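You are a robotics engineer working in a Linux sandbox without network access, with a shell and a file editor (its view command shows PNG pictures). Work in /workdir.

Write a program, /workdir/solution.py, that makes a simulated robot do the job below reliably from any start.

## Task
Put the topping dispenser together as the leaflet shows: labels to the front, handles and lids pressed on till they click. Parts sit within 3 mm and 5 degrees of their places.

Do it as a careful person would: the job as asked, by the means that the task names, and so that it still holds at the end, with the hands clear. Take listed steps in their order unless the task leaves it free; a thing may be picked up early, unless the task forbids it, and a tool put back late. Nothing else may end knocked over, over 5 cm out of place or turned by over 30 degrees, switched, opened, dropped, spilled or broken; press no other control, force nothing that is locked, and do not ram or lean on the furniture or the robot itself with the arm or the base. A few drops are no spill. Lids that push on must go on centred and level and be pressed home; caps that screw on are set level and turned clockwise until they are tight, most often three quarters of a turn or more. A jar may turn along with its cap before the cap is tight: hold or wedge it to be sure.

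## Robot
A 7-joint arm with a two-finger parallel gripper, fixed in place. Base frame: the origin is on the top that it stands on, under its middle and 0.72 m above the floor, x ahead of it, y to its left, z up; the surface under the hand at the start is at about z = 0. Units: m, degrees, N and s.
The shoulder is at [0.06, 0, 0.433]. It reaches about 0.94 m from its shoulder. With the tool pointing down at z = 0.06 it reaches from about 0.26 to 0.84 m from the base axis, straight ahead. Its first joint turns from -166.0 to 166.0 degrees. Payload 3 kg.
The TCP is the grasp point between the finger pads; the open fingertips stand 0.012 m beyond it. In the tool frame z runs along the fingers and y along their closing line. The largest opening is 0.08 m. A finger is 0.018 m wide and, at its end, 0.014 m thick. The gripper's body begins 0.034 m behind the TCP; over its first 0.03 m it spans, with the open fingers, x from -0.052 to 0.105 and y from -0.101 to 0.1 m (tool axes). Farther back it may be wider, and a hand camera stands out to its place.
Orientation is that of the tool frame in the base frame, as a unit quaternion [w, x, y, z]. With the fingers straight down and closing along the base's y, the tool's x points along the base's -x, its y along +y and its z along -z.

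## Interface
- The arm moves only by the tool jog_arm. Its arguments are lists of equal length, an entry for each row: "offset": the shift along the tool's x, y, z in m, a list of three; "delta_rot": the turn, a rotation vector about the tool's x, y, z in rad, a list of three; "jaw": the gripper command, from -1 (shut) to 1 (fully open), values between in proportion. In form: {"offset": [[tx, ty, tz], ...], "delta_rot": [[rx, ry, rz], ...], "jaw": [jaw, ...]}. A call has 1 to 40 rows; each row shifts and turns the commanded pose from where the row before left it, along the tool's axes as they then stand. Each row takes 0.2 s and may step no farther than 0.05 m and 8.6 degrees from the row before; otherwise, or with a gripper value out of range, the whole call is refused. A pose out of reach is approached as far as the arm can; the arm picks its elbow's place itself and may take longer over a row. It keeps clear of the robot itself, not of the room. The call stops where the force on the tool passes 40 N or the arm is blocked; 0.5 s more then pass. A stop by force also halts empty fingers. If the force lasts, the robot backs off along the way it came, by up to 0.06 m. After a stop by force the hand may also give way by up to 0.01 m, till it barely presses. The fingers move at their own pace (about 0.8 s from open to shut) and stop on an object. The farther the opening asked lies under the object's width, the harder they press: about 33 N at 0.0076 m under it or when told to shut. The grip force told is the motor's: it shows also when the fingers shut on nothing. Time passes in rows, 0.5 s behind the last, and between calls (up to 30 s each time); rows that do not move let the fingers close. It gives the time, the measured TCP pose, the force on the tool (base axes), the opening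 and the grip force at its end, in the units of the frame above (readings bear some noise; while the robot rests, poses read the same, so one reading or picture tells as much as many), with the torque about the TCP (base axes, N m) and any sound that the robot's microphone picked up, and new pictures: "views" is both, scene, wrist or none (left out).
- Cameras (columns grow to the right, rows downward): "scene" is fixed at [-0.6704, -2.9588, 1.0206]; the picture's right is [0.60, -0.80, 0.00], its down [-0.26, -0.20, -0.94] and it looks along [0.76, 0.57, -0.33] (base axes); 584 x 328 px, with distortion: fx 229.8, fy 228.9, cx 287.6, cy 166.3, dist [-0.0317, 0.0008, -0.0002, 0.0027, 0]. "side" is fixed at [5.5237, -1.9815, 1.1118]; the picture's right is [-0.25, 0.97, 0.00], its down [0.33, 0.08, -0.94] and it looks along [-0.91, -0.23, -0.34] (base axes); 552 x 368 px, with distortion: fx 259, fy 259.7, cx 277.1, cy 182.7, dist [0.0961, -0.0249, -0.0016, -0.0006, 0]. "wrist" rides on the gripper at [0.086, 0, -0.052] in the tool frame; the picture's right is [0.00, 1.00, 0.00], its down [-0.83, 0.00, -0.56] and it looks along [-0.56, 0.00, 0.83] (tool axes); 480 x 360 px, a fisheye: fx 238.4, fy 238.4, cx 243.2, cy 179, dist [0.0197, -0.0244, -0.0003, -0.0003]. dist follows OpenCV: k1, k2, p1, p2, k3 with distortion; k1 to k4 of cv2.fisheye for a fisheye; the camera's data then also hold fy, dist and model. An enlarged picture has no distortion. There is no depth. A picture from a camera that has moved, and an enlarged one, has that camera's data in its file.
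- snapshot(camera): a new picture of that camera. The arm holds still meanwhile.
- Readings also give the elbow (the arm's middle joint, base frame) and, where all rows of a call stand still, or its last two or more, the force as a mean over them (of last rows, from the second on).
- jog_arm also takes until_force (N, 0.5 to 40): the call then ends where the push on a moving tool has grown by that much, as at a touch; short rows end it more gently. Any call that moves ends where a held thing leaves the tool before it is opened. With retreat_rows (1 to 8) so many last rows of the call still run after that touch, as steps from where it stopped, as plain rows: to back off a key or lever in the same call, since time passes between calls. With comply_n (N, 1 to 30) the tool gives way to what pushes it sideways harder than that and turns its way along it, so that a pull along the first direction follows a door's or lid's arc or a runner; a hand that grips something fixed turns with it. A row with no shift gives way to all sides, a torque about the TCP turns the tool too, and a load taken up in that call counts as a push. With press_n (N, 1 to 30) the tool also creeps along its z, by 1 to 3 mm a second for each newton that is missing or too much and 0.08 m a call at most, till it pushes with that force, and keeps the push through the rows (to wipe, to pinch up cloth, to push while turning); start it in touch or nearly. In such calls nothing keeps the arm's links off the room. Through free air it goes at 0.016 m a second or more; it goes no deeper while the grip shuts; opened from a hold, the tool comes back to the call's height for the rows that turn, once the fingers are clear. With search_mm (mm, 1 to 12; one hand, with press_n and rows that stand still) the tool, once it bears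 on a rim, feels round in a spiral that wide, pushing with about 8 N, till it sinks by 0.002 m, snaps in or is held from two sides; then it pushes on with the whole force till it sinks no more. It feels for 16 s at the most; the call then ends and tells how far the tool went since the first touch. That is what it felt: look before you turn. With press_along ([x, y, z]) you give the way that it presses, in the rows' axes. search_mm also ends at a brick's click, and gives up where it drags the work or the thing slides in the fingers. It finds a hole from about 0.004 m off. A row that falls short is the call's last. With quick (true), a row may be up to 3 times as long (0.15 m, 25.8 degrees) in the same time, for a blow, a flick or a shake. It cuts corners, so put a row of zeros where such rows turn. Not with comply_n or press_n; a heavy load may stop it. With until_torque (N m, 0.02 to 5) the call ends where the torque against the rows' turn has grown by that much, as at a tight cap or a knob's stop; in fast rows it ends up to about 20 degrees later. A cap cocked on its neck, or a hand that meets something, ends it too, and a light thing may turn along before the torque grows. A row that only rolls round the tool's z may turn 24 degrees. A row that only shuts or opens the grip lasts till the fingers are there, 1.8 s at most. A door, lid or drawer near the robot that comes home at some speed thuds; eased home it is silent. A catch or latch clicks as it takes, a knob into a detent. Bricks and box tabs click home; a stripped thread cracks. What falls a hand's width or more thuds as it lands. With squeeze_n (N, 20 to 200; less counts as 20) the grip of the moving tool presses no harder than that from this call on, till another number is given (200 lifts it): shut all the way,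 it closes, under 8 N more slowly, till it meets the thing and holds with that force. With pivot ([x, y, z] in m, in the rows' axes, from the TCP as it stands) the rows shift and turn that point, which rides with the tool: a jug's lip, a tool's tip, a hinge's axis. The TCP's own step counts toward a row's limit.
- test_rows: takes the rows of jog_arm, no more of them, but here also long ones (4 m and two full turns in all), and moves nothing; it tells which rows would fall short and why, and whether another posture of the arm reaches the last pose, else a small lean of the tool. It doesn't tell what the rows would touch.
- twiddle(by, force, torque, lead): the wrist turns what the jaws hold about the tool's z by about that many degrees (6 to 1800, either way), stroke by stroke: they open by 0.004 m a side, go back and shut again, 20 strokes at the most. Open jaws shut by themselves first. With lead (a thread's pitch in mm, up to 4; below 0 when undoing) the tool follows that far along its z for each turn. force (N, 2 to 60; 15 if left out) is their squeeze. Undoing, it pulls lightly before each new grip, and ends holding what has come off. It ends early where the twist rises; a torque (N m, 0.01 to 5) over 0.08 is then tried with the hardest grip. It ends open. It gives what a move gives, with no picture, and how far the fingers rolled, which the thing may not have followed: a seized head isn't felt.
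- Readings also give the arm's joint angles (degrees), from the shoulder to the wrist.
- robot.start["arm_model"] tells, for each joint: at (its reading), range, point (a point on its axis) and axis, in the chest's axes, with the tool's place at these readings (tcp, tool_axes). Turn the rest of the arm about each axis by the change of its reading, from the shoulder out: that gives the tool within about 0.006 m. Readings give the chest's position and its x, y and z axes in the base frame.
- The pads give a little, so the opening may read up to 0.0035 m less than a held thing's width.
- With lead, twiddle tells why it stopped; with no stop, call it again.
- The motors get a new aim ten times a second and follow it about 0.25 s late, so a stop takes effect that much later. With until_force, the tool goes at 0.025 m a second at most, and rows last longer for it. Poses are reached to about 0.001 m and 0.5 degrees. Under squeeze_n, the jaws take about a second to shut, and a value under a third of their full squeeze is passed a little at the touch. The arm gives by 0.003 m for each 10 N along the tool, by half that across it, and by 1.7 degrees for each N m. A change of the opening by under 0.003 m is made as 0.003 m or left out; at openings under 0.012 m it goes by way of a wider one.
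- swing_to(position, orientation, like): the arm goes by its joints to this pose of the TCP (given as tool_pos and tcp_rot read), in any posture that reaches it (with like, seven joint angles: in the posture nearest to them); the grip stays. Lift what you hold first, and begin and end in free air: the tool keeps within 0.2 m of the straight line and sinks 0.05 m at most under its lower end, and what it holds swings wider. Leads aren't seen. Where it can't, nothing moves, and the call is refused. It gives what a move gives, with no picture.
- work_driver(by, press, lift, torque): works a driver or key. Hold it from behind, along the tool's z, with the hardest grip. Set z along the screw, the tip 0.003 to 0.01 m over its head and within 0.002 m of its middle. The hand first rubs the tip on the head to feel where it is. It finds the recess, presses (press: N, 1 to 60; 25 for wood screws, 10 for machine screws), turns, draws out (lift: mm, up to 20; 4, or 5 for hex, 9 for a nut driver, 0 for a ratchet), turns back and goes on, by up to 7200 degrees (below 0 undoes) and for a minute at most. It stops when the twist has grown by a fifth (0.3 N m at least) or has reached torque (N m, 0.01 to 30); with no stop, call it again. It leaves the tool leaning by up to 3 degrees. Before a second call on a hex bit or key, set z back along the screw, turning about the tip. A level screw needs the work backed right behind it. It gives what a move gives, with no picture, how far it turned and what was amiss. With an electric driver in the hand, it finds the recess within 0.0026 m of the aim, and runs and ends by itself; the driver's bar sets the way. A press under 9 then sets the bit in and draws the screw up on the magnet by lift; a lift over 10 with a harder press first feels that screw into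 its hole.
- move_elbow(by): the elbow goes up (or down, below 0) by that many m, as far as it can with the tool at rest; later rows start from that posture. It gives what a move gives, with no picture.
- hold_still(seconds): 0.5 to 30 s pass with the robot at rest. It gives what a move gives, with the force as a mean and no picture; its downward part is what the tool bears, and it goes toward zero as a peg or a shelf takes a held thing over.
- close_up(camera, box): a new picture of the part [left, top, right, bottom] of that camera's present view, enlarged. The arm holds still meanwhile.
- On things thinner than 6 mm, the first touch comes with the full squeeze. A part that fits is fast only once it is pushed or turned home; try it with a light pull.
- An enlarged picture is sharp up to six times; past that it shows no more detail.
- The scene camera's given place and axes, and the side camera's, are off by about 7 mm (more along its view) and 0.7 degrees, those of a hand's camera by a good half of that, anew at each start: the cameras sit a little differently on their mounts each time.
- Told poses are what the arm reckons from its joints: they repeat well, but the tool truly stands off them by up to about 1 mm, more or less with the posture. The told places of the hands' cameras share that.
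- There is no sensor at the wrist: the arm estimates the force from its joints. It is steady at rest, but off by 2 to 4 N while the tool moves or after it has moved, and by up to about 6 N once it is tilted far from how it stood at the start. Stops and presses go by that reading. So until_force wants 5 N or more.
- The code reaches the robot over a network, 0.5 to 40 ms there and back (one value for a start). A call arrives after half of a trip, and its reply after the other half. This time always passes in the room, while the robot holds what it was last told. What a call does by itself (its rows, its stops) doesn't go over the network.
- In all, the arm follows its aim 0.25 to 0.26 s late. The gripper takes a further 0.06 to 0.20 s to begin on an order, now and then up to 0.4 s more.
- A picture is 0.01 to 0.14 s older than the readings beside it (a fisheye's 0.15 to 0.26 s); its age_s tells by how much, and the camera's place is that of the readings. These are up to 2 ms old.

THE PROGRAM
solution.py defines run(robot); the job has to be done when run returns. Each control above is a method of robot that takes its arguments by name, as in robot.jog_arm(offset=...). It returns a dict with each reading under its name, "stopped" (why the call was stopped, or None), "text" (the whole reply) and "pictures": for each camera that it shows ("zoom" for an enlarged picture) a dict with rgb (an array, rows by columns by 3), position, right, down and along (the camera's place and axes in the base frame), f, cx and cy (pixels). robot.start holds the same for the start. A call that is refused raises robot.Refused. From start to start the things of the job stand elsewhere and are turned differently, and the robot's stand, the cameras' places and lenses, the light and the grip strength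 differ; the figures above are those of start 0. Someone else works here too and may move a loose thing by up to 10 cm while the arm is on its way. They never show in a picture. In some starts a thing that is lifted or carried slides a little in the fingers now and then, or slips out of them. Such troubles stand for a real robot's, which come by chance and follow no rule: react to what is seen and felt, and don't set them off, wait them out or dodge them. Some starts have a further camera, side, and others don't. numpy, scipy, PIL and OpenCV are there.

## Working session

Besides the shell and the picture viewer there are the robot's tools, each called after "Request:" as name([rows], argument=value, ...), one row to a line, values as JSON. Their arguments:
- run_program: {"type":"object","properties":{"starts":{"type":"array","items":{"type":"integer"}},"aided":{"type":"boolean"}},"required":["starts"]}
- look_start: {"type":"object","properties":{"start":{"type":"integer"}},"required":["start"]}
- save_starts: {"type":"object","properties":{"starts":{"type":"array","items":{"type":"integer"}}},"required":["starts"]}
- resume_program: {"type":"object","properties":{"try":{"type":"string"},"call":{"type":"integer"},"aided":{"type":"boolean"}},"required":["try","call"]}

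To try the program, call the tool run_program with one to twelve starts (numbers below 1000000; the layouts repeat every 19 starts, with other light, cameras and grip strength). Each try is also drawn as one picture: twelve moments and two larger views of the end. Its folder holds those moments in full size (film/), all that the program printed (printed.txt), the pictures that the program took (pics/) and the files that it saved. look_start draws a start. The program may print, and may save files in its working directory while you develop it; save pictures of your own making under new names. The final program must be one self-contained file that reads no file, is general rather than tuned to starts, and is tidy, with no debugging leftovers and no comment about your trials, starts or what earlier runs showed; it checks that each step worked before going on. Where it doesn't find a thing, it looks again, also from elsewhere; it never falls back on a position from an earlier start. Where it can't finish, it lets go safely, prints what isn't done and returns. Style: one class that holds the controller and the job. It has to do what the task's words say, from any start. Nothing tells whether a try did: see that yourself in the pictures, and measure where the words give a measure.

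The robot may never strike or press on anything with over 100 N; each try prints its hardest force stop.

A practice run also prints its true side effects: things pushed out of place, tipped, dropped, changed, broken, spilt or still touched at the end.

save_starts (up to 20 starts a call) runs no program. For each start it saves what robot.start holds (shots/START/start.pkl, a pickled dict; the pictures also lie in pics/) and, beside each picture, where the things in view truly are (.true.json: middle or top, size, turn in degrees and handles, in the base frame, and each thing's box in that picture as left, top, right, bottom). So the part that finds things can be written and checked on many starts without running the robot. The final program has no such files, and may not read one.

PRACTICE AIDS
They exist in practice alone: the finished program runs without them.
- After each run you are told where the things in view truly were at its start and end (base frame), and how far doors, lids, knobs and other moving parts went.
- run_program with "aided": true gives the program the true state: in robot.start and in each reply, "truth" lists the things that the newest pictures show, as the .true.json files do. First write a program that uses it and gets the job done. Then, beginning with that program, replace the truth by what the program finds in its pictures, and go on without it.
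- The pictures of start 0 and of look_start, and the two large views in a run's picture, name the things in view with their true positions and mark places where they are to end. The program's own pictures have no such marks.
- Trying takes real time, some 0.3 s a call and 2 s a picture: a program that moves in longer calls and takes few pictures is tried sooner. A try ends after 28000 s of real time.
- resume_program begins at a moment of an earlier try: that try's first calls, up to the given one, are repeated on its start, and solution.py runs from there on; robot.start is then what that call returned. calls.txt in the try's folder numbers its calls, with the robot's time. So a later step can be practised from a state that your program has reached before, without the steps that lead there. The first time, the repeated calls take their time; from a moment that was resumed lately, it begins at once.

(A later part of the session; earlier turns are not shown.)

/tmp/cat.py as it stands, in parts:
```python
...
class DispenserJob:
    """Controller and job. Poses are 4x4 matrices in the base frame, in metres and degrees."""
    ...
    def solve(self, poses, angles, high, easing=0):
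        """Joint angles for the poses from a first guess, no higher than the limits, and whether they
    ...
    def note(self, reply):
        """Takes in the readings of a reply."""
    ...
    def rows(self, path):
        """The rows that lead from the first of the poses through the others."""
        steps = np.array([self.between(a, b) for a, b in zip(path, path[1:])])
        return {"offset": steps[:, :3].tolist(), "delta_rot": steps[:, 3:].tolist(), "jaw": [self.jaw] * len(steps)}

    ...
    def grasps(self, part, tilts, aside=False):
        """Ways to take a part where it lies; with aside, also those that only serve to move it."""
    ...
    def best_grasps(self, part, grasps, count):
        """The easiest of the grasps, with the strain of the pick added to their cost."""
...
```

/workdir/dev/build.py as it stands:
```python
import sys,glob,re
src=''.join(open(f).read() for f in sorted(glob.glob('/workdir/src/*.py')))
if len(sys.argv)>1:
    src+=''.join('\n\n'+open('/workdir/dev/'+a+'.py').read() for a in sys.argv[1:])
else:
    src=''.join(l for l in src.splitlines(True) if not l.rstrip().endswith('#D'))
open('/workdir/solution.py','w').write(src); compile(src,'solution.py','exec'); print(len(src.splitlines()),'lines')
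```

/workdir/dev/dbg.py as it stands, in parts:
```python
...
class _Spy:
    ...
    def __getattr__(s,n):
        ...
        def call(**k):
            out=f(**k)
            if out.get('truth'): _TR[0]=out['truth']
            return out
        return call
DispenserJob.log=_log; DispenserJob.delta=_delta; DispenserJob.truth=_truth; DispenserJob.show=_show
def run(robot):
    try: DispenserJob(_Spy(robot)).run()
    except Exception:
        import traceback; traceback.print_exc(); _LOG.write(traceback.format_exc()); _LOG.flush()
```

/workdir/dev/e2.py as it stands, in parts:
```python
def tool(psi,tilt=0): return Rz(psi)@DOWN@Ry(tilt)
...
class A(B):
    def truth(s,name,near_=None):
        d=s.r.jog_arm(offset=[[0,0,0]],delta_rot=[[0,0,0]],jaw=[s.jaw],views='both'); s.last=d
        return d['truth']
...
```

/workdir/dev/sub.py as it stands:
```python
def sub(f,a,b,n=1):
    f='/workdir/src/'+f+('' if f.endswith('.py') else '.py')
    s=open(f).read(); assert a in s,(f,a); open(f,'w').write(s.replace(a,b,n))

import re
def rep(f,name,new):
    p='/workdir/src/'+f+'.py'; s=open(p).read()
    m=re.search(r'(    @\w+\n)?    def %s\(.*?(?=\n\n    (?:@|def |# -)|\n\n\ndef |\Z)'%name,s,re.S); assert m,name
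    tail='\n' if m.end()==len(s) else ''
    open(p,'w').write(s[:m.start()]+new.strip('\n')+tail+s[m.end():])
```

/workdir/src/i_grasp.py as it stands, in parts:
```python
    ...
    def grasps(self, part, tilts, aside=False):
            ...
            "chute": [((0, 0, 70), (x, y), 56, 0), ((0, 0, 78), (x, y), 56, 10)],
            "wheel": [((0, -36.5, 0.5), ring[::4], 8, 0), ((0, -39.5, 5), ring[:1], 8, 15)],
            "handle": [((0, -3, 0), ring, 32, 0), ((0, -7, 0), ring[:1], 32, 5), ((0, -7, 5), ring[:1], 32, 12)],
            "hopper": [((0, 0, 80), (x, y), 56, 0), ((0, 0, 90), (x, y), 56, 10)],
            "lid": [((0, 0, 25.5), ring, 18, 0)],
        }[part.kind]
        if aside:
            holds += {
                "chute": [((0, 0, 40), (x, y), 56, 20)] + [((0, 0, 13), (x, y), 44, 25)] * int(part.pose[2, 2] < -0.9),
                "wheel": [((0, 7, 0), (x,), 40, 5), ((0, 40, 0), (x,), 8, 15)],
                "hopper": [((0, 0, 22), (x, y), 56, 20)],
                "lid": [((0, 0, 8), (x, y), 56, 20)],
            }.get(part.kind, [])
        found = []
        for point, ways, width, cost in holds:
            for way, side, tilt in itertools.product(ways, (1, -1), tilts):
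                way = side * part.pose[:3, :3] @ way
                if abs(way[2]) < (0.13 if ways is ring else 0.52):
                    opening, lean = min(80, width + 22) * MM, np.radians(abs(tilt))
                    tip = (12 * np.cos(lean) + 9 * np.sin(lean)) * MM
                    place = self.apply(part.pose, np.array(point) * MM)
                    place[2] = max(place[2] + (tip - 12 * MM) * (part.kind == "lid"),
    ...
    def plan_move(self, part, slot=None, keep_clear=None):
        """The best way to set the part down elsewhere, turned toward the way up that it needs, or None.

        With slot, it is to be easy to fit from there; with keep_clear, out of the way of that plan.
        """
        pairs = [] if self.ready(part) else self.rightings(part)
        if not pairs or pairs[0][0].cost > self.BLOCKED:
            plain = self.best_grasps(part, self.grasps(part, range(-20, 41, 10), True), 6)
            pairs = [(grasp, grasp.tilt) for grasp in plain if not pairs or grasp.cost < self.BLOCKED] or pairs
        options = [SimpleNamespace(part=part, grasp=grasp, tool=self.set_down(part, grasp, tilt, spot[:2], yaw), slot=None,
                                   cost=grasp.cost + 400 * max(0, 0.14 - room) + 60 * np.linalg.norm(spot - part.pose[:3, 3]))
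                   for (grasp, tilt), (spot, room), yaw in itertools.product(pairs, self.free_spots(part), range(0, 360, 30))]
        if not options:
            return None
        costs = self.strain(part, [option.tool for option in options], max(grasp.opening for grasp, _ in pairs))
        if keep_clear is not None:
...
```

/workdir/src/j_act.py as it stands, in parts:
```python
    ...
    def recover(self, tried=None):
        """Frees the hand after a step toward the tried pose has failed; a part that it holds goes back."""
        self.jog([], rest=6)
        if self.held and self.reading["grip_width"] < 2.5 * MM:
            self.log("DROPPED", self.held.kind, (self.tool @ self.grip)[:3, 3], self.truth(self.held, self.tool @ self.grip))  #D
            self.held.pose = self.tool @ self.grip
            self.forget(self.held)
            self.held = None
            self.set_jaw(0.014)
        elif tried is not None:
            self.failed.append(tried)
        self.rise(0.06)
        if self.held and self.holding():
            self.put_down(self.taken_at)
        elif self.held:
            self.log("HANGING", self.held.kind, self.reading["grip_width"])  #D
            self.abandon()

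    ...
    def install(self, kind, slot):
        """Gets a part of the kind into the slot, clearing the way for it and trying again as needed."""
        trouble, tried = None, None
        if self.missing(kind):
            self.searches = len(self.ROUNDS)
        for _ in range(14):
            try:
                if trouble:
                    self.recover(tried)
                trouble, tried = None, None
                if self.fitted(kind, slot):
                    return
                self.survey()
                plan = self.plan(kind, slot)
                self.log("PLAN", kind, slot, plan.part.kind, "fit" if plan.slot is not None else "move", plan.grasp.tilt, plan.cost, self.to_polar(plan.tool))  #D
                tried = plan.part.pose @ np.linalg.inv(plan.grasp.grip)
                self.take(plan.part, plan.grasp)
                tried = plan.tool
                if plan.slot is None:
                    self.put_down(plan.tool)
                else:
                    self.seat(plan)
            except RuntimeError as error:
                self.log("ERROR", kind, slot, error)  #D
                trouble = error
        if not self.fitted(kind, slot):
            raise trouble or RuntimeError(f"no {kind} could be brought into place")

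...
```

```bash
cd /workdir; export OMP_NUM_THREADS=1; python3 - <<'E'
import sys; sys.path.insert(0,'dev')
from sub import *
sub('i_grasp',"""                "chute": [((0, 0, 40), (x, y), 56, 20)] + [((0, 0, 13), (x, y), 44, 25)] * int(part.pose[2, 2] < -0.9),
                "wheel": [((0, 7, 0), (x,), 40, 5), ((0, 40, 0), (x,), 8, 15)],
                "hopper": [((0, 0, 22), (x, y), 56, 20)],
                "lid": [((0, 0, 8), (x, y), 56, 20)],
            }.get(part.kind, [])
""","""                "chute": [((0, 0, up), (x, y), 56, 20) for up in (38, 54)]
                + [((0, 0, 13), (x, y), 44, 25)] * int(part.pose[2, 2] < -0.9),
                "wheel": [((0, along, 0), (x,), 40, 5 + abs(along - 7)) for along in (-6, 7, 20)] + [((0, 40, 0), (x,), 8, 15)],
                "handle": [((0, 0, 7), (y,), 20, 30)],
                "hopper": [((0, 0, up), (x, y), 56, 20) for up in (12, 22, 36, 50, 65)],
                "lid": [((0, 0, 8), (x, y), 56, 20)] + [((side, 0, 8), (y,), 56, 25) for side in (-16, 16)],
            }[part.kind]
""")
sub('i_grasp',"""plain = self.best_grasps(part, self.grasps(part, range(-20, 41, 10), True), 6)""","""plain = self.best_grasps(part, self.grasps(part, range(-40, 61, 10), True), 6)""")
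sub('j_act',"for _ in range(14):","for _ in range(24):")
E
python3 dev/build.py dbg; cd dev; time (python3 t50.py 0 1 2 3 4 5 6 7 8 > /tmp/a.txt 2>&1 &  python3 t50.py 9 10 11 12 13 14 15 16 17 18 > /tmp/b.txt 2>&1; wait); cat /tmp/a.txt /tmp/b.txt; grep -n "held thing left" -B3 ../runs/029_start9/log.txt | cut -c1-160; grep -c . ../runs/029_start9/calls.txt; sed -n '150,156p' ../runs/029_start9/calls.txt | cut -c1-200
```

```text
1898 lines
0 handle up [0. 1. 0.] r 0.45 loc [-119.   28.] gap -3 stand -3
0 lid up [ 0.6  0.  -0.8] r 0.31 loc [ 62. 108.] gap 10 stand 10
2 hopper up [ 0.  0. -1.] r 0.25 loc [  26. -117.] gap 15 stand 15
3 lid up [ 0.6  0.  -0.8] r 0.45 loc [-126.  -62.] gap -3 stand -3
4 wheel up [0. 0. 1.] r 0.43 loc [67. 81.] gap -4 stand -4
4 handle up [0. 0. 1.] r 0.37 loc [125.  48.] gap 1 stand 1
4 lid up [ 0.6  0.  -0.8] r 0.47 loc [-123. -134.] gap 45 leaflet 34
5 wheel up [0. 0. 1.] r 0.33 loc [-128.  -18.] gap 0 stand 0
6 hopper up [ 0.  0. -1.] r 0.18 loc [193. -56.] gap 52 robot 22
7 handle up [0. 0. 1.] r 0.35 loc [43. 97.] gap 16 stand 16
8 hopper up [-0.  1.  0.] r 0.70 loc [133.  73.] gap 0 stand 0
{'ok': 103, 'over': 10, 'stand': 56, 'fail': 11}
9 wheel up [0. 0. 1.] r 0.40 loc [110.  90.] gap 1 stand 1
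10 handle up [0. 1. 0.] r 0.29 loc [-130.    3.] gap 5 stand 5
11 chute up [1. 0. 0.] r 0.32 loc [-182.   65.] gap 48 hopper 26
13 chute up [0. 1. 0.] r 0.49 loc [171. -30.] gap 20 stand 20
13 wheel up [0. 0. 1.] r 0.23 loc [-126.   44.] gap 0 stand 0
13 lid up [ 0.6  0.  -0.8] r 0.31 loc [24. 91.] gap -1 stand -1
16 chute up [0. 1. 0.] r 0.22 loc [ -1. 174.] gap 75 hopper 8
16 handle up [0. 0. 1.] r 0.43 loc [-122.  -26.] gap 0 stand 0
18 chute up [1. 0. 0.] r 0.44 loc [-43. 128.] gap 16 stand 16
18 handle up [0. 0. 1.] r 0.41 loc [-30.  96.] gap 21 stand 21
{'ok': 123, 'over': 7, 'stand': 60, 'fail': 10}
90- 343  253    pic 23
91- 344  255 width 0.0067 [0.4 -0.22 0.88]
92- 346  256 creep (35 [4.00 4.00 5.00 9.00 13.00 16.00 19.00 20.00 20.00])
93: 350  261   * None stopped in row 6: the held thing left the tool; the commanded pose is now the measured one [0.2 0.6 1.20]
525
150 262.8 s jog_arm
151 264.5 s jog_arm
152 266.4 s jog_arm
153 267.3 s jog_arm
154 272.8 s swing_to
155 273.7 s jog_arm
156 273.8 s snapshot
real	1m16.350s
user	2m2.742s
sys	0m2.480s
```

```bash
cd /workdir; cat > dev/sab.py <<'E'
# dev only: lets held parts fall at random moments to exercise the recovery
_P=0.45; _MAX=6
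_take0=DispenserJob.take; _jog0=DispenserJob.jog; _low0=DispenserJob.low_way
_RS=[None]; _ND=[0]
def _take(self,part,grasp):
    self.drop_in=None; _take0(self,part,grasp); self.fresh=True
def _low(self,goal):
    way=_low0(self,goal)
    if _RS[0] is None: _RS[0]=np.random.default_rng(int(self.wide.rgb.astype(int).sum()))
    if getattr(self,'fresh',False) and way and _ND[0]<_MAX and _RS[0].random()<_P:
        self.drop_in=int(len(way)*_RS[0].uniform(0.15,1.0))
    self.fresh=False
    return way
def _jog(self,path,rest=0,**options):
    n=getattr(self,'drop_in',None)
    if n is None or not self.held or not len(path): return _jog0(self,path,rest,**options)
    if n>=len(path):
        self.drop_in=n-len(path); return _jog0(self,path,rest,**options)
    self.drop_in=None; _ND[0]+=1
    p=[self.tool,*path[:n+2]]; p+=p[-1:]*2; rows=self.rows(p); k=min(len(p)-1,4)
    rows['jaw'][-k:]=[min(1.,(self.width+0.012)/0.04-1)]*k
    self.note(self.robot.jog_arm(**rows))
    self.log('SABOTAGE',self.held.kind,(np.linalg.solve(self.stand.pose,self.tool@self.grip)[:3,3]*1000).round())
    self.note(self.robot.jog_arm(offset=[[0,0,0]]*5,delta_rot=[[0,0,0]]*5,jaw=[-1]*5))
    self.reading['stopped']='sabotage'
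    return False
DispenserJob.take=_take; DispenserJob.jog=_jog; DispenserJob.low_way=_low
E
python3 - <<'E'
import sys; sys.path.insert(0,'dev')
from sub import *
sub('j_act',"""self.log("DROPPED", self.held.kind, (self.tool @ self.grip)[:3, 3], self.truth(self.held, self.tool @ self.grip))  #D""","""self.log("DROPPED", self.held.kind, (self.tool @ self.grip)[:3, 3], self.truth(self.held, self.tool @ self.grip))  #D""")
s=open('dev/dbg.py').read()
s=s.replace("""            if out.get('truth'): _TR[0]=out['truth']
""","""            if out.get('truth'): _TR[0]=out['truth']
            for cam,p in (out.get('pictures') or {}).items():
                if cam=='wrist':
                    _W[0]+=1; _pickle.dump(dict(pic={k:v for k,v in p.items() if k!='rgb'},jpg=cv2.imencode('.png',p['rgb'])[1],truth=_TR[0],reading={k:v for k,v in out.items() if k not in('pictures','truth')}),open('w%03d.pkl'%_W[0],'wb'))
                    _LOG.write('%4.0f %4.0f    pic wide %d\\n'%(_time.time()-_T0,out.get('clock',0),_W[0]))
""").replace("_N=[0];","_N=[0]; _W=[0];")
open('dev/dbg.py','w').write(s)
E
python3 dev/build.py dbg sab; du -sh runs; df -h /workdir | tail -1
```

```text
1931 lines
2.9G	runs
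/dev/vda        252G  4.4G   77G   6% /
```

Request:
run_program(starts=[26,29,30,31,33,36], aided=true)

```text
start 26: the program ran to its end; ended at 615 s after 373 calls; force stops 25, the hardest at 47 N; side effects: none; picture: runs/030_start26/film.png
truly, at the start (base frame, m): dispenser stand middle [0.264, 0.259, 0.053], turned -102.0 degrees; chute middle [0.46, 0.236, 0.042], turned -174.0 degrees; paddle wheel middle [0.455, 0.043, 0.018], turned -161.0 degrees; green hopper middle [0.238, 0.535, 0.048], turned 69.0 degrees; chute middle [0.354, 0.443, 0.042], turned 162.0 degrees; paddle wheel middle [0.495, 0.49, 0.018], turned -161.0 degrees; orange hopper middle [0.34, 0.018, 0.048], turned -152.0 degrees; dispenser handle middle [0.385, 0.171, 0.01], turned 97.0 degrees; hopper lid middle [0.472, -0.058, 0.013], turned 70.0 degrees; dispenser handle middle [0.49, 0.327, 0.01], turned 95.0 degrees; hopper lid middle [0.445, 0.591, 0.013], turned 95.0 degrees
truly, at the end (base frame, m): dispenser stand middle [0.264, 0.259, 0.053], turned -102.0 degrees; chute middle [0.49, 0.27, 0.028], turned 28.0 degrees; paddle wheel middle [0.455, 0.043, 0.018], turned -161.0 degrees; green hopper middle [0.238, 0.535, 0.048], turned 69.0 degrees; chute middle [0.258, 0.21, 0.119], turned 78.0 degrees; paddle wheel middle [0.495, 0.49, 0.018], turned -161.0 degrees; orange hopper middle [0.34, 0.018, 0.048], turned -152.0 degrees; dispenser handle middle [0.352, 0.099, 0.01], turned 168.0 degrees; hopper lid middle [0.472, -0.058, 0.013], turned 70.0 degrees; dispenser handle middle [0.49, 0.327, 0.01], turned 95.0 degrees; hopper lid middle [0.445, 0.591, 0.013], turned 95.0 degrees
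truly, parts that move: breakfast box lid turns from 90 (shut) to 0 (open) degrees: -0 at the start, -0 to -0 on the way, -0 at the end; breakfast box left inner wall turns from 90 (shut) to 0 (open) degrees: 0 at the start, 0 to 0 on the way, 0 at the end; breakfast box left wall top turns from 90 (shut) to 0 (open) degrees: 0 at the start, 0 to 0 on the way, 0 at the end
Stopped: the arm was stopped
While withdrawing: the arm was stopped
While withdrawing: the arm was stopped
Not fitted: left chute, left wheel, right wheel, left handle, right handle, left hopper, right hopper, left lid, right lid

start 29: the program ran to its end; ended at 3385 s after 1929 calls; force stops 0; side effects: none; picture: runs/030_start29/film.png
truly, at the start (base frame, m): dispenser stand middle [0.327, 0.21, 0.053], turned 93.0 degrees; chute middle [0.394, 0.041, 0.042], turned -118.0 degrees; paddle wheel middle [0.513, 0.047, 0.018], turned 157.0 degrees; green hopper middle [0.282, 0.549, 0.048], turned -178.0 degrees; chute middle [0.32, 0.404, 0.042], turned -114.0 degrees; paddle wheel middle [0.509, 0.301, 0.018], turned 154.0 degrees; orange hopper middle [0.343, -0.072, 0.048], turned 144.0 degrees; dispenser handle middle [0.438, 0.208, 0.01], turned -36.0 degrees; hopper lid middle [0.524, -0.088, 0.013], turned 163.0 degrees; dispenser handle middle [0.438, 0.135, 0.01], turned 141.0 degrees; hopper lid middle [0.509, 0.554, 0.013], turned -118.0 degrees
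truly, at the end (base frame, m): dispenser stand middle [0.327, 0.21, 0.053], turned 93.0 degrees; chute middle [0.328, 0.16, 0.119], turned -86.0 degrees; paddle wheel middle [0.433, 0.298, 0.018], turned -152.0 degrees; green hopper middle [0.282, 0.549, 0.048], turned -178.0 degrees; chute middle [0.321, 0.259, 0.119], turned -176.0 degrees; paddle wheel middle [0.336, 0.161, 0.13], turned 94.0 degrees; orange hopper middle [0.343, -0.072, 0.048], turned 144.0 degrees; dispenser handle middle [0.438, 0.208, 0.01], turned -36.0 degrees; hopper lid middle [0.524, -0.088, 0.013], turned 163.0 degrees; dispenser handle middle [0.438, 0.135, 0.01], turned 141.0 degrees; hopper lid middle [0.509, 0.554, 0.013], turned -118.0 degrees
truly, parts that move: breakfast box left inner wall turns from 90 (shut) to 0 (open) degrees: 0 at the start, 0 to 0 on the way, 0 at the end; breakfast box left wall top turns from 90 (shut) to 0 (open) degrees: 0 at the start, 0 to 0 on the way, 0 at the end; breakfast box left outer wall turns from 90 (shut) to 0 (open) degrees: -0 at the start, -0 to -0 on the way, -0 at the end; breakfast box left front ear turns from 90 (shut) to 0 (open) degrees: -0 at the start, -0 to -0 on the way, -0 at the end; breakfast box left back ear turns from 90 (shut) to 0 (open) degrees: 0 at the start, 0 to 0 on the way, 0 at the end
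Stopped: the wheel has slid too far in the fingers
While withdrawing: the arm was stopped
Not fitted: right wheel, left handle, right handle, left hopper, right hopper, left lid, right lid

start 30: the program ran to its end; ended at 1280 s after 600 calls; force stops 0; side effects: none; picture: runs/030_start30/film.png
truly, at the start (base frame, m): dispenser stand middle [0.35, 0.331, 0.053], turned 111.0 degrees; chute middle [0.375, -0.052, 0.042], turned -44.0 degrees; paddle wheel middle [0.505, 0.084, 0.018], turned -159.0 degrees; green hopper middle [0.284, 0.522, 0.048], turned -163.0 degrees; chute middle [0.51, 0.302, 0.042], turned 112.0 degrees; paddle wheel middle [0.395, 0.55, 0.018], turned -153.0 degrees; orange hopper middle [0.263, 0.081, 0.048], turned -86.0 degrees; dispenser handle middle [0.542, 0.183, 0.01], turned 74.0 degrees; hopper lid middle [0.523, -0.03, 0.013], turned -70.0 degrees; dispenser handle middle [0.489, 0.386, 0.01], turned -79.0 degrees; hopper lid middle [0.479, 0.55, 0.013], turned -94.0 degrees
truly, at the end (base frame, m): dispenser stand middle [0.35, 0.331, 0.053], turned 111.0 degrees; chute middle [0.365, 0.284, 0.119], turned -69.0 degrees; paddle wheel middle [0.505, 0.084, 0.018], turned -159.0 degrees; green hopper middle [0.323, 0.612, 0.028], turned -159.0 degrees; chute middle [0.477, 0.493, 0.031], turned 52.0 degrees; paddle wheel middle [0.424, 0.561, 0.018], turned 122.0 degrees; orange hopper middle [0.263, 0.081, 0.048], turned -86.0 degrees; dispenser handle middle [0.542, 0.183, 0.01], turned 74.0 degrees; hopper lid middle [0.523, -0.03, 0.013], turned -70.0 degrees; dispenser handle middle [0.511, 0.463, 0.01], turned -64.0 degrees; hopper lid middle [0.478, 0.56, 0.013], turned -98.0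 degrees
truly, parts that move: breakfast box left inner wall turns from 90 (shut) to 0 (open) degrees: 0 at the start, 0 to 0 on the way, 0 at the end; breakfast box left wall top turns from 90 (shut) to 0 (open) degrees: 0 at the start, 0 to 0 on the way, 0 at the end; breakfast box left outer wall turns from 90 (shut) to 0 (open) degrees: -0 at the start, -0 to -0 on the way, -0 at the end; breakfast box left front ear turns from 90 (shut) to 0 (open) degrees: -0 at the start, -0 to -0 on the way, -0 at the end; breakfast box left back ear turns from 90 (shut) to 0 (open) degrees: 0 at the start, 0 to 0 on the way, 0 at the end
Stopped: no chute is to be seen
Not fitted: right chute, left wheel, right wheel, left handle, right handle, left hopper, right hopper, left lid, right lid

start 31: the program ran to its end; ended at 798 s after 370 calls; force stops 0; side effects: none; picture: runs/030_start31/film.png
truly, at the start (base frame, m): dispenser stand middle [0.454, -0.035, 0.053], turned 128.0 degrees; chute middle [0.304, -0.074, 0.042], turned -120.0 degrees; paddle wheel middle [0.395, -0.343, 0.018], turned 111.0 degrees; green hopper middle [0.503, 0.105, 0.048], turned -55.0 degrees; chute middle [0.61, 0.052, 0.042], turned 41.0 degrees; paddle wheel middle [0.659, -0.015, 0.018], turned 151.0 degrees; orange hopper middle [0.309, -0.305, 0.048], turned -137.0 degrees; dispenser handle middle [0.463, -0.206, 0.01], turned 175.0 degrees; hopper lid middle [0.319, -0.418, 0.013], turned 60.0 degrees; dispenser handle middle [0.588, -0.128, 0.01], turned 123.0 degrees; hopper lid middle [0.768, 0.026, 0.013], turned 71.0 degrees; leaflet middle [0.337, 0.241, 0.133], turned 57.0 degrees; apple juice pack middle [0.735, 0.318, 0.016], turned 129.0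 degrees
truly, at the end (base frame, m): dispenser stand middle [0.454, -0.035, 0.053], turned 128.0 degrees; chute middle [0.421, 0.003, 0.119], turned -52.0 degrees; paddle wheel middle [0.395, -0.343, 0.018], turned 111.0 degrees; green hopper middle [0.503, 0.105, 0.048], turned -55.0 degrees; chute middle [0.493, -0.067, 0.132], turned -52.0 degrees; paddle wheel middle [0.659, -0.015, 0.018], turned 151.0 degrees; orange hopper middle [0.309, -0.305, 0.048], turned -137.0 degrees; dispenser handle middle [0.463, -0.206, 0.01], turned 175.0 degrees; hopper lid middle [0.319, -0.418, 0.013], turned 60.0 degrees; dispenser handle middle [0.588, -0.128, 0.01], turned 123.0 degrees; hopper lid middle [0.768, 0.026, 0.013], turned 71.0 degrees
truly, parts that move: breakfast box left inner wall turns from 90 (shut) to 0 (open) degrees: 0 at the start, 0 to 0 on the way, 0 at the end; breakfast box left wall top turns from 90 (shut) to 0 (open) degrees: 0 at the start, 0 to 0 on the way, 0 at the end; breakfast box left outer wall turns from 90 (shut) to 0 (open) degrees: -0 at the start, -0 to -0 on the way, -0 at the end; breakfast box left back ear turns from 90 (shut) to 0 (open) degrees: 0 at the start, 0 to 0 on the way, 0 at the end
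Stopped: no chute is to be seen
Not fitted: left chute, left wheel, right wheel, left handle, right handle, left hopper, right hopper, left lid, right lid

start 33: the program ran to its end; ended at 1111 s after 716 calls; force stops 0; side effects: topper wheel0 on the floor; picture: runs/030_start33/film.png
truly, at the start (base frame, m): dispenser stand middle [0.246, 0.254, 0.053], turned 79.0 degrees; chute middle [0.347, 0.021, 0.042], turned 69.0 degrees; paddle wheel middle [0.501, 0.04, 0.018], turned 164.0 degrees; green hopper middle [0.377, 0.484, 0.048], turned -94.0 degrees; chute middle [0.275, 0.428, 0.042], turned -76.0 degrees; paddle wheel middle [0.479, 0.463, 0.018], turned -173.0 degrees; orange hopper middle [0.394, 0.136, 0.048], turned -80.0 degrees; dispenser handle middle [0.465, 0.186, 0.01], turned -63.0 degrees; hopper lid middle [0.469, -0.073, 0.013], turned -157.0 degrees; dispenser handle middle [0.366, 0.416, 0.01], turned 166.0 degrees; hopper lid middle [0.393, 0.688, 0.013], turned -146.0 degrees
truly, at the end (base frame, m): dispenser stand middle [0.246, 0.254, 0.053], turned 79.0 degrees; chute middle [0.233, 0.206, 0.119], turned 79.0 degrees; green hopper middle [0.401, 0.457, 0.048], turned -98.0 degrees; chute middle [0.253, 0.304, 0.119], turned -101.0 degrees; paddle wheel middle [0.241, 0.204, 0.13], turned -101.0 degrees; orange hopper middle [0.395, 0.136, 0.048], turned -80.0 degrees; hopper lid middle [0.469, -0.073, 0.013], turned -157.0 degrees
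truly, parts that move: breakfast box left inner wall turns from 90 (shut) to 0 (open) degrees: 0 at the start, 0 to 0 on the way, 0 at the end; breakfast box left outer wall turns from 90 (shut) to 0 (open) degrees: -0 at the start, -0 to -0 on the way, -0 at the end; breakfast box left wall top turns from 90 (shut) to 0 (open) degrees: 0 at the start, 0 to 0 on the way, 0 at the end
Stopped: no wheel is to be seen
Not fitted: right wheel, left handle, right handle, left hopper, right hopper, left lid, right lid

start 36: the program ran to its end; ended at 1444 s after 851 calls; force stops 0; side effects: none; picture: runs/030_start36/film.png
truly, at the start (base frame, m): dispenser stand middle [0.312, 0.263, 0.053], turned 83.0 degrees; chute middle [0.35, 0.079, 0.042], turned 120.0 degrees; paddle wheel middle [0.452, 0.05, 0.018], turned 167.0 degrees; green hopper middle [0.373, 0.462, 0.048], turned -159.0 degrees; chute middle [0.486, 0.665, 0.042], turned -109.0 degrees; paddle wheel middle [0.448, 0.442, 0.018], turned -176.0 degrees; orange hopper middle [0.301, -0.024, 0.048], turned 88.0 degrees; dispenser handle middle [0.457, 0.189, 0.01], turned 83.0 degrees; hopper lid middle [0.529, -0.05, 0.013], turned -141.0 degrees; dispenser handle middle [0.509, 0.382, 0.01], turned 133.0 degrees; hopper lid middle [0.456, 0.564, 0.013], turned 102.0 degrees
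truly, at the end (base frame, m): dispenser stand middle [0.312, 0.263, 0.053], turned 83.0 degrees; chute middle [0.303, 0.214, 0.119], turned -97.0 degrees; paddle wheel middle [0.309, 0.213, 0.13], turned 83.0 degrees; green hopper middle [0.303, 0.214, 0.199], turned 82.0 degrees; chute middle [0.315, 0.313, 0.119], turned -97.0 degrees; paddle wheel middle [0.322, 0.313, 0.13], turned -97.0 degrees; orange hopper middle [0.315, 0.314, 0.199], turned 84.0 degrees; hopper lid middle [0.303, 0.214, 0.252], turned -8.0 degrees; dispenser handle middle [0.358, 0.309, 0.13], turned -97.0 degrees; hopper lid middle [0.315, 0.314, 0.252], turned -6.0 degrees
truly, parts that move: breakfast box left inner wall turns from 90 (shut) to 0 (open) degrees: 0 at the start, 0 to 0 on the way, 0 at the end; breakfast box left outer wall turns from 90 (shut) to 0 (open) degrees: -0 at the start, -0 to -0 on the way, -0 at the end; breakfast box left front ear turns from 90 (shut) to 0 (open) degrees: -0 at the start, -0 to -0 on the way, -0 at the end; breakfast box left lid wing turns from 90 (shut) to 0 (open) degrees: 0 at the start, 0 to 0 on the way, 0 at the end; breakfast box left wall top turns from 90 (shut) to 0 (open) degrees: 0 at the start, 0 to 0 on the way, 0 at the end; breakfast box left back ear turns from 90 (shut) to 0 (open) degrees: 0 at the start, 0 to 0 on the way, 0 at the end
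The dispenser is put together.
```

```bash
cd /workdir; for s in 26 29; do echo == $s; grep -v " pic " runs/030_start$s/log.txt | awk '/SABOTAGE/{p=1} p' | grep -vE "^[a-z]|hop |creep|side |still " | cut -c6-170 | head -48; done
```

```text
== 26
 155 SABOTAGE chute [23.00 130.00 120.00]
 157 ERROR chute 1 the arm was stopped
 159 DROPPED chute [0.387 0.21 0.12] T[-100.50 -49.90 133.40] y1.2 t90
 192 study chute 0.658 1.00
 192 found chute black 0.745 [0.482 0.256 0.028] T[0.2 0 0] y88.3 t90
 209 study handle 0.711 1.00
 209 found handle white 0.842 [0.353 0.099 0.01] T[0.9 -0.3 0.1] y12.0 t0
 209 cramped ((wheel 34.92 34.92) (chute 16.08 16.08) (chute 26.30 26.30))
 209 PLAN chute 1 chute fit 20 22.27 [0.288 46.68 0.147 -58.55 0 20.00]
 220 look chute 0.921 [-0.1 0.3 -0 0 0 -0] T[0 -0.4 0] y0.1 t0
 235 look chute 0.901 [0.2 -0.3 0 0 0 -0] T[0.2 -0.7 -0.1] y0.1 t0
 237 width 0.056 [0.04 0.62 -0.05]
 250 grip chute 0.846 [0.2 0.7 -0.3 -0.3 -0.3 -0] 0.847 [0.2 0.7 -0.3 -0.3 -0.3 -0] T[-0.3 0.4 0.1] y0.0 t0
 250 mate stand 0.758 [-0.4 -0.3 0.2 0 0 0.1] 0.766 [-0.5 -0.3 0.3 0 0 0.1] T[1.10 0.7 -0.1] y0.2 t0
 256 grip chute 0.835 [0.2 0.2 -0.1 -0.1 0 -0.1] 0.837 [0.2 0.1 -0.1 -0.1 -0 -0] T[0 0.5 -0.4] y0.1 t0
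 256 mate stand 0.742 [0.1 -0 0 0 0 0] 0.746 [0.1 -0 0.1 0 0 0] T[1.00 0.6 -0.1] y0.2 t0
 267   * None stopped in row 17: the force on the tool changed by as much as was asked; the commanded po [0 0.9 1.70]
 267 push 0.197 [-0.2 0 0.2 0.2 0.1 -0.1] [0 0.9 1.70] T[0.6 0.4 0.4] y0.1 t0 rel[49.40 3.30 119.00] -180
 271 seated chute 0.902 [0.1 0.6 -0.3 0.1 -0.1 -0.1] T[-0.6 0.1 0.2] y0.2 t0 rel[49.20 4.30 119.00] -180
 271 PLAN chute 0 chute move 0 106.55 [0.43 29.86 0.028 0.143 0 0]
 277 look chute 0.741 [-0.7 0 -0.1 0 0 -0.2] T[-0.5 -0 -0.1] y88.2 t90
 281 look chute 0.829 [-0.1 -0.1 -0.1 -0 0 0] T[-0.6 -0.1 -0.1] y88.2 t90
 283 width 0.056 [0.44 1.15 -0.01]
 287 SABOTAGE chute [13.00 164.00 51.00]
 288 ERROR chute 0 the arm was stopped
 296 grip chute 0.378 [-3.80 -1.20 -1.50 0.2 0.8 0.1] 0.788 [-8.70 0.6 23.90 -0.1 -0.3 0.9] T[-3.40 -4.00 23.90] y35.0 t90
 302 put chute [0.1 0.2 -0.4 0 0 0.2] [1.74 -0.06 0.79]
 307 PLAN chute 0 chute move 0 143.65 [0.434 29.34 0.028 90.66 0 0]
 311 look chute 0.749 [-0.2 0 0.1 -0 -0 -0.6] T[0.3 0.1 0.1] y89.9 t90
 316 look chute 0.813 [0.1 0 -0.1 -0 -0 -0] T[0.4 0.1 -0.1] y89.9 t90
 318 width 0.056 [-0.49 0.45 -0.23]
 322 SABOTAGE chute [10.00 191.00 62.00]
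 324 ERROR chute 0 the arm was stopped
 338   * None stopped in row 2: the force on the tool passed its limit at 45 N (the readings are from af [0 2.20 0]
 338 ERROR chute 0 the arm was stopped
 350   * None stopped in row 2: the force on the tool passed its limit at 44 N (the readings are from af [0.2 1.40 -0.4]
 350 ERROR chute 0 the arm was stopped
 362   * None stopped in row 2: the force on the tool passed its limit at 40 N (the readings are from af [0.7 -0.2 0.8]
 362 ERROR chute 0 the arm was stopped
 374   * None stopped in row 1: the force on the tool passed its limit at 40 N (the readings are from af [-0.9 2.70 7.80]
 374 ERROR chute 0 the arm was stopped
 380   * None stopped in row 9: the force on the tool passed its limit at 40 N (the readings are from af [1.90 2.50 -1.00]
 380 ERROR chute 0 the arm was stopped
 391   * None stopped in row 4: the force on the tool passed its limit at 40 N (the readings are from af [1.05 1.18 24.99]
 391 ERROR chute 0 the arm was stopped
 402   * None stopped in row 4: the force on the tool passed its limit at 40 N (the readings are from af [1.52 0.29 33.82]
 402 ERROR chute 0 the arm was stopped
 415   * None stopped in row 3: the force on the tool passed its limit at 44 N (the readings are from af [6.91 -6.93 38.65]
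== 29
 203 SABOTAGE chute [19.00 -68.00 129.00]
 205 ERROR chute 0 the arm was stopped
 207 DROPPED chute [0.394 0.233 0.129] T[-101.50 -21.90 142.90] y-12.3 t90
 228 study wheel 0.773 1.00
 228 found wheel red 0.732 [0.538 0.324 0.018] T[-0.7 1.30 -0.3] y-0.2 t90
 244 study chute 0.709 1.00
 244 found chute black 0.782 [0.495 0.25 0.029] T[0.1 0.4 0.7] y0.4 t90
 244 cramped ((handle 40.77 40.77) (handle 15.16 22.16) (chute 21.09 30.21))
 244 PLAN chute 0 chute fit 10 22.10 [0.312 30.84 0.155 -27.16 -0 10.00]
 256 look chute 0.926 [-0.2 0.5 0 0 0 0] T[-0.3 0.8 0.2] y-0.3 t0
 262 look chute 0.867 [0.2 0 0.3 0 0 0.1] T[-0.2 0.8 0.2] y-0.2 t0
 265 width 0.0559 [0.96 0.51 2.26]
 272 grip chute 0.861 [-0.7 0.2 -0.6 0.2 -0 -0.2] 0.858 [-0.7 0.2 -0.6 0.2 -0 -0.2] T[-0.6 0.7 -0.1] y-0.2 t1
 272 mate stand 0.817 [0.5 0.5 -0 0 0 0] 0.82 [0.5 0.6 -0 0 0 0.1] T[-0.2 0.5 -0.4] y0.7 t0
 279 grip chute 0.857 [0.2 0.1 0 -0 0 -0.1] 0.861 [0.3 0.1 0 -0 0 -0.1] T[-0.4 1.30 0.2] y-0.1 t0
 279 mate stand 0.859 [-0 -0.1 -0.1 0 0 -0.1] 0.86 [-0 -0.1 -0.1 0 0 -0.1] T[-0.1 0.5 -0.5] y0.6 t0
 290   * None stopped in row 16: the force on the tool changed by as much as was asked; the commanded po [-0.1 1.70 2.20]
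 290 push 0.403 [-0.1 -0 0.4 -0 0.1 -0.1] [-0.1 1.70 2.20] T[-0.4 0.2 0.2] y0.5 t0 rel[-50.00 1.60 119.00] -180
 294 seated chute 0.93 [0 0.2 0.5 0 -0.1 -0.3] T[-0.5 0.4 -0.2] y0.6 t0 rel[-50.00 1.60 119.00] -180
 294 PLAN chute 1 chute move 0 98.09 [0.528 54.03 0.028 65.97 0 0]
 303 look chute 0.798 [0.9 -0.1 -0.5 0 -0 0] T[1.10 0.3 0.2] y0.5 t90
 309 look chute 0.813 [0 -0.7 0.2 0 0 0.2] T[1.10 -0.2 0.2] y0.7 t90
 311 width 0.0559 [1.55 1.68 1.08]
 317 SABOTAGE chute [182.00 -109.00 79.00]
 319 ERROR chute 1 the arm was stopped
 321 DROPPED chute [0.424 0.399 0.079] T[136.90 -68.00 50.40] y9.8 t90
 360 study chute 0.0837 0.095
 360 not found chute black 0.54 [0.028 -0.412 0.028] T[-299.60 -572.10 -91.00] y9.2 t0
 365 study chute 0.124 0
 365 not found chute black 0.5 [0.228 -0.162 0.028] T[-99.70 -322.10 -91.00] y-2.8 t0
 371 swing off [36.84 0.385 -0.109 129.79 -7.84 39.19 -149.88] [27.20 0.2 9.60 130.00 -7.80 39.20 -149.70]
 373 study chute 0.783 1.00
 373 found chute black 0.469 [0.323 0.445 0.028] T[-0.2 0.2 -0.4] y-0.1 t90
 373 PLAN chute 1 chute move 0 78.32 [0.525 53.25 0.028 66.75 0 0]
 381 look chute 0.801 [0.5 -0.6 0.8 0 -0 -0.1] T[0.4 -0.3 0.4] y-0.3 t90
 396 look chute 0.816 [0.2 -0.4 0.4 -0 -0 0.1] T[0.5 -0.8 0.4] y-0.2 t90
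 398 width 0.0559 [0.02 0.95 1.35]
 402 SABOTAGE chute [179.00 -66.00 58.00]
 403 ERROR chute 1 the arm was stopped
 408 HANGING chute 0.0511
 414   * None stopped in row 16: the force on the tool changed by as much as was asked; the commanded po [0.9 0.2 1.70]
 445 study chute 0.421 1.00
 452 swing off [45.08 2.93 3.01 139.72 63.18 42.98 57.64] [54.00 3.00 -6.10 139.70 64.00 43.50 57.00]
 453 leaning 0.778 0.784 [-0.1 -0 -0.1 0.1 0.4 -0]
 453 study chute 0.778 1.00
 453 found chute black 0.783 [0.312 0.457 0.029] T[0.6 1.00 0.7] y0.0 t90
 453 PLAN chute 1 chute move -10 103.03 [0.53 53.47 0.028 156.53 -0 -10.00]
 465 look chute 0.793 [0.5 -0.9 -0.4 0 0 -0] T[1.10 0.1 0.3] y-0.0 t90
```

```bash
cd /workdir; F='SABOTAGE|ERROR|DROPPED|HANGING|found|PLAN|seated|push|missing|passed its'; for s in 29 30 31; do echo == $s; grep -v " pic " runs/030_start$s/log.txt | awk '/SABOTAGE/{p=1} p' | grep -E "$F" | grep -v "arm was stopped" | awk -v s=$s 's!=29 || $2>460' | cut -c6-150 | head -32; done
```

```text
== 29
 478 SABOTAGE chute [229.00 -96.00 58.00]
 485 DROPPED chute [0.408 0.444 0.094] T[1.00 -3.50 66.60] y-3.2 t90
 519 found chute black 0.701 [0.37 0.428 0.028] T[-0.6 0.7 0.1] y0.4 t90
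 519 PLAN chute 1 chute move 0 65.38 [0.539 56.38 0.028 63.62 0 0]
 560 PLAN chute 1 chute move 0 38.36 [0.539 56.38 0.028 63.62 0 0]
 586 PLAN chute 1 chute move 0 38.41 [0.539 56.38 0.028 63.62 0 0]
 600 SABOTAGE chute [173.00 -78.00 58.00]
 620 PLAN chute 1 chute move 0 139.19 [0.55 55.38 0.028 34.62 0 0]
 645 PLAN chute 1 chute move 0 39.57 [0.55 55.38 0.028 34.62 0 0]
 665 SABOTAGE chute [169.00 -56.00 58.00]
 685 PLAN chute 1 chute move 20 78.42 [0.544 51.26 0.028 -51.26 0 20.00]
 727 PLAN chute 1 chute move -25 53.07 [0.527 53.64 0.07 -53.64 0 65.00]
 772 PLAN chute 1 chute fit 10 16.00 [0.369 44.89 0.147 -41.25 -0 10.00]
 813 push 0.728 [0.1 -0 0.7 -0.1 0.1 0.1] [0.7 2.20 2.00] T[-0.6 0.8 0.8] y-89.7 t0 rel[49.20 2.40 119.00] 90
 817 seated chute 0.655 [0.8 0.1 0.3 0.1 -0.4 0.2] T[-0.7 0.8 0.1] y-89.8 t0 rel[49.20 2.40 119.00] 90
 817 PLAN wheel 0 wheel fit 0 32.20 [0.353 27.41 0.135 -24.24 0 0]
 865 push 0.487 [0.5 -0.5 0.5 -0.3 0.4 0.2] [-0.2 1.60 2.70] T[-1.30 0.1 -0.1] y-0.4 t90 rel[-49.40 -6.40 130.00] 1
 870 seated wheel 0.572 [0.2 -1.20 1.00 1.70 3.40 0.7] T[-1.80 -0.3 -0.3] y-0.6 t90 rel[-49.40 -6.40 130.00] 1
 870 PLAN wheel 1 wheel fit 0 32.45 [0.405 40.51 0.135 -37.10 0 0]
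 918 push 34.14 [-0.2 -0.3 34.10 0.1 -0 -0.2] [-0.1 -0.3 0.2] T[-1.60 1.00 -1.50] y0.1 t93 rel[48.80 -5.60 166.00] 0
 932 push 34.83 [0.2 -0 34.80 0 0.1 -0.1] [1.10 1.40 1.50] T[-1.00 0.4 0.1] y0.2 t91 rel[49.80 -4.60 165.00] 0
 944 push 34.79 [-0.2 -0.2 34.80 0.1 -0.3 -0.2] [1.60 1.90 0.7] T[-1.70 0.3 0.2] y0.0 t91 rel[49.80 -5.60 165.00] 0
 957 push 34.58 [0.8 -1.20 34.60 -0.1 0.4 0.4] [-0.5 2.10 1.40] T[-0.6 0.9 -0.5] y0.7 t91 rel[49.80 -5.60 165.00] 0
 959 ERROR wheel 1 the wheel doesn't go in
 986 PLAN wheel 1 wheel fit 10 49.23 [0.405 40.62 0.135 -38.63 -15.07 9.77]
1029 push 34.94 [-0 0 34.90 0.4 -0.3 -0.3] [0.9 1.60 2.60] T[-1.00 0.8 0.3] y0.2 t91 rel[49.80 -4.60 165.00] 0
1040 push 35.14 [0.1 0.2 35.10 -0.1 0.1 0.1] [0.3 1.40 1.70] T[-1.10 0.4 0.1] y0.4 t91 rel[49.80 -4.60 165.00] 0
1053 push 35.01 [0.5 -0.5 35.00 0.1 0.2 -0.3] [-0.5 1.30 1.70] T[-0.7 0.2 0.2] y0.1 t90 rel[50.80 -4.70 165.00] 0
1064 push 35.13 [0.8 -0.5 35.10 -0 -0.3 0.2] [-0.4 2.40 0.5] T[-1.50 1.20 0.4] y0.6 t91 rel[49.80 -5.60 165.00] 0
1067 ERROR wheel 1 the wheel doesn't go in
1092 PLAN wheel 1 wheel fit 20 49.79 [0.405 40.53 0.135 -37.15 0 20.00]
1130 push 34.00 [-0.2 -0.9 34.00 -0.1 -0.4 -0.3] [0.6 -0.6 0.9] T[-1.00 0.4 -6.60] y0.1 t102 rel[49.80 -5.60 171.00] 0
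== 30
 208 SABOTAGE chute [-33.00 -106.00 63.00]
 212 DROPPED chute [0.46 0.339 0.062] T[5.10 -55.90 76.00] y46.6 t90
 248 found chute black 0.687 [0.457 0.395 0.028] T[1.80 -0 0.1] y-89.7 t90
 267 not found handle white 0.836 [0.04 -0.553 0.016] T[-502.10 -735.50 6.10] y-79.2 t0
 271 not found handle white 0.827 [0.055 -0.438 0.016] T[-487.20 -620.80 6.10] y-72.5 t0
 280 found handle white 0.791 [0.509 0.463 0.01] T[2.00 -0.3 -0] y64.0 t0
 280 PLAN chute 1 chute move 36 84.67 [0.549 36.72 0.078 113.28 0 -54.00]
 289 ERROR chute 1 it isn't where it lay
 325 found chute black 0.615 [0.537 0.352 0.028] T[2.00 0.1 0] y89.7 t90
 325 PLAN chute 1 chute move 36 69.95 [0.568 39.31 0.078 80.69 0 -54.00]
 348 SABOTAGE chute [-38.00 -157.00 37.00]
 352 DROPPED chute [0.509 0.353 0.036] T[39.70 25.10 49.20] y-88.1 t90
 394 not found chute black 0.691 [-0.207 -0.277 0.042] T[-572.20 -561.30 -77.10] y-70.3 t0
 403 found chute black 0.672 [0.469 0.334 0.028] T[2.00 -0.2 -0.3] y0.4 t90
 403 PLAN chute 1 chute move -10 111.41 [0.571 39.06 0.028 140.94 0 -10.00]
 436 PLAN chute 1 chute move 0 79.91 [0.595 40.27 0.028 19.73 0 0]
 481 PLAN chute 1 chute move 36 86.86 [0.568 39.31 0.078 80.69 0 -54.00]
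 525 PLAN chute 1 chute fit 0 14.36 [0.463 54.58 0.146 146.73 0 0]
 545 SABOTAGE chute [55.00 -47.00 127.00]
 549 DROPPED chute [0.373 0.4 0.126] T[7.60 116.10 48.60] y4.4 t0
 573 found wheel red 0.519 [0.401 0.555 0.017] T[1.70 0.7 -0.5] y0.5 t90
 593 found chute black 0.8 [0.391 0.486 0.028] T[1.90 -0.1 -0.2] y0.4 t90
 593 PLAN chute 1 hopper move 10 44.38 [0.568 39.31 0.08 140.69 0 10.00]
 616 SABOTAGE hopper [143.00 -95.00 83.00]
 621 DROPPED hopper [0.386 0.499 0.082] T[67.30 -117.70 100.90] y-154.4 t90
 625 missing ((hopper (green)))
 659 found hopper green 0.812 [0.324 0.612 0.028] T[1.30 0.2 -0.1] y0.3 t90
 659 PLAN chute 1 chute move 0 181.18 [0.579 36.71 0.028 113.29 0 0]
 699 PLAN chute 1 chute move -25 50.47 [0.568 39.31 0.07 -69.31 0 65.00]
 725 SABOTAGE chute [-37.00 -160.00 28.00]
 729 DROPPED chute [0.513 0.356 0.028] T[-23.70 21.50 27.50] y-21.7 t0
 762 found chute black 0.765 [0.53 0.336 0.041] T[1.40 0.3 -1.20] y-0.4 t0
== 31
 154 SABOTAGE chute [-2.00 -71.00 126.00]
 158 DROPPED chute [0.513 0.007 0.126] T[-71.80 -97.80 139.50] y19.9 t90
 192 found chute black 0.829 [0.586 0.104 0.029] T[1.70 -0.9 0.6] y0.0 t90
 192 PLAN chute 1 chute fit 40 29.20 [0.362 0.363 0.147 -52.26 0 40.00]
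 240 push -0.0362 [0.3 -0 -0 0.1 -0 -0] [-2.30 1.40 1.60] T[1.70 -0.8 -0] y0.1 t0 rel[50.30 2.60 119.00] -180
 244 seated chute 0.912 [0.7 0.2 -0 -0 -0.2 -0] T[1.90 -1.00 0] y0.1 t0 rel[50.30 2.60 119.00] -180
 244 PLAN chute 0 chute move 47 100.79 [0.248 -20.78 0.07 110.78 -0 -43.00]
 302 PLAN chute 0 chute fit 20 29.60 [0.431 -10.24 0.155 -41.64 0 20.00]
 331 SABOTAGE chute [-50.00 2.00 128.00]
 335 DROPPED chute [0.485 -0.076 0.128] T[-8.10 -9.60 37.50] y-0.2 t33
 368 not found chute black 0.554 [-0.108 -0.285 0.028] T[-528.90 -288.30 -91.00] y-82.9 t0
 373 not found chute black 0.501 [-0.038 -0.191 0.028] T[-458.90 -194.30 -91.20] y-83.3 t0
 377 not found chute black 0.462 [-0.009 -0.154 0.042] T[-429.60 -157.10 -77.10] y-38.0 t0
 383 not found chute black 0.312 [-0.35 -0.168 0.028] T[-770.60 -170.70 -91.00] y7.2 t0
 388 not found chute black 0.311 [0.12 -0.345 0.028] T[-301.20 -347.90 -90.90] y-60.0 t0
 388 missing ((chute (black)))
 407 REFUSED it found no way there; nothing moved
 432 REFUSED it found no way there; nothing moved
 442 REFUSED it found no way there; nothing moved
 452 REFUSED it found no way there; nothing moved
 461 REFUSED it found no way there; nothing moved
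 471 REFUSED it found no way there; nothing moved
 481 REFUSED it found no way there; nothing moved
 492 REFUSED it found no way there; nothing moved
 501 REFUSED it found no way there; nothing moved
 511 REFUSED it found no way there; nothing moved
 522 REFUSED it found no way there; nothing moved
 532 REFUSED it found no way there; nothing moved
 542 REFUSED it found no way there; nothing moved
 562 REFUSED it found no way there; nothing moved
 570 not found chute black 0.525 [-0.305 0.204 0.042] T[-726.00 201.20 -77.10] y70.6 t0
 576 not found chute black 0.494 [0.122 0.19 0.042] T[-299.40 186.80 -77.10] y52.0 t0
```

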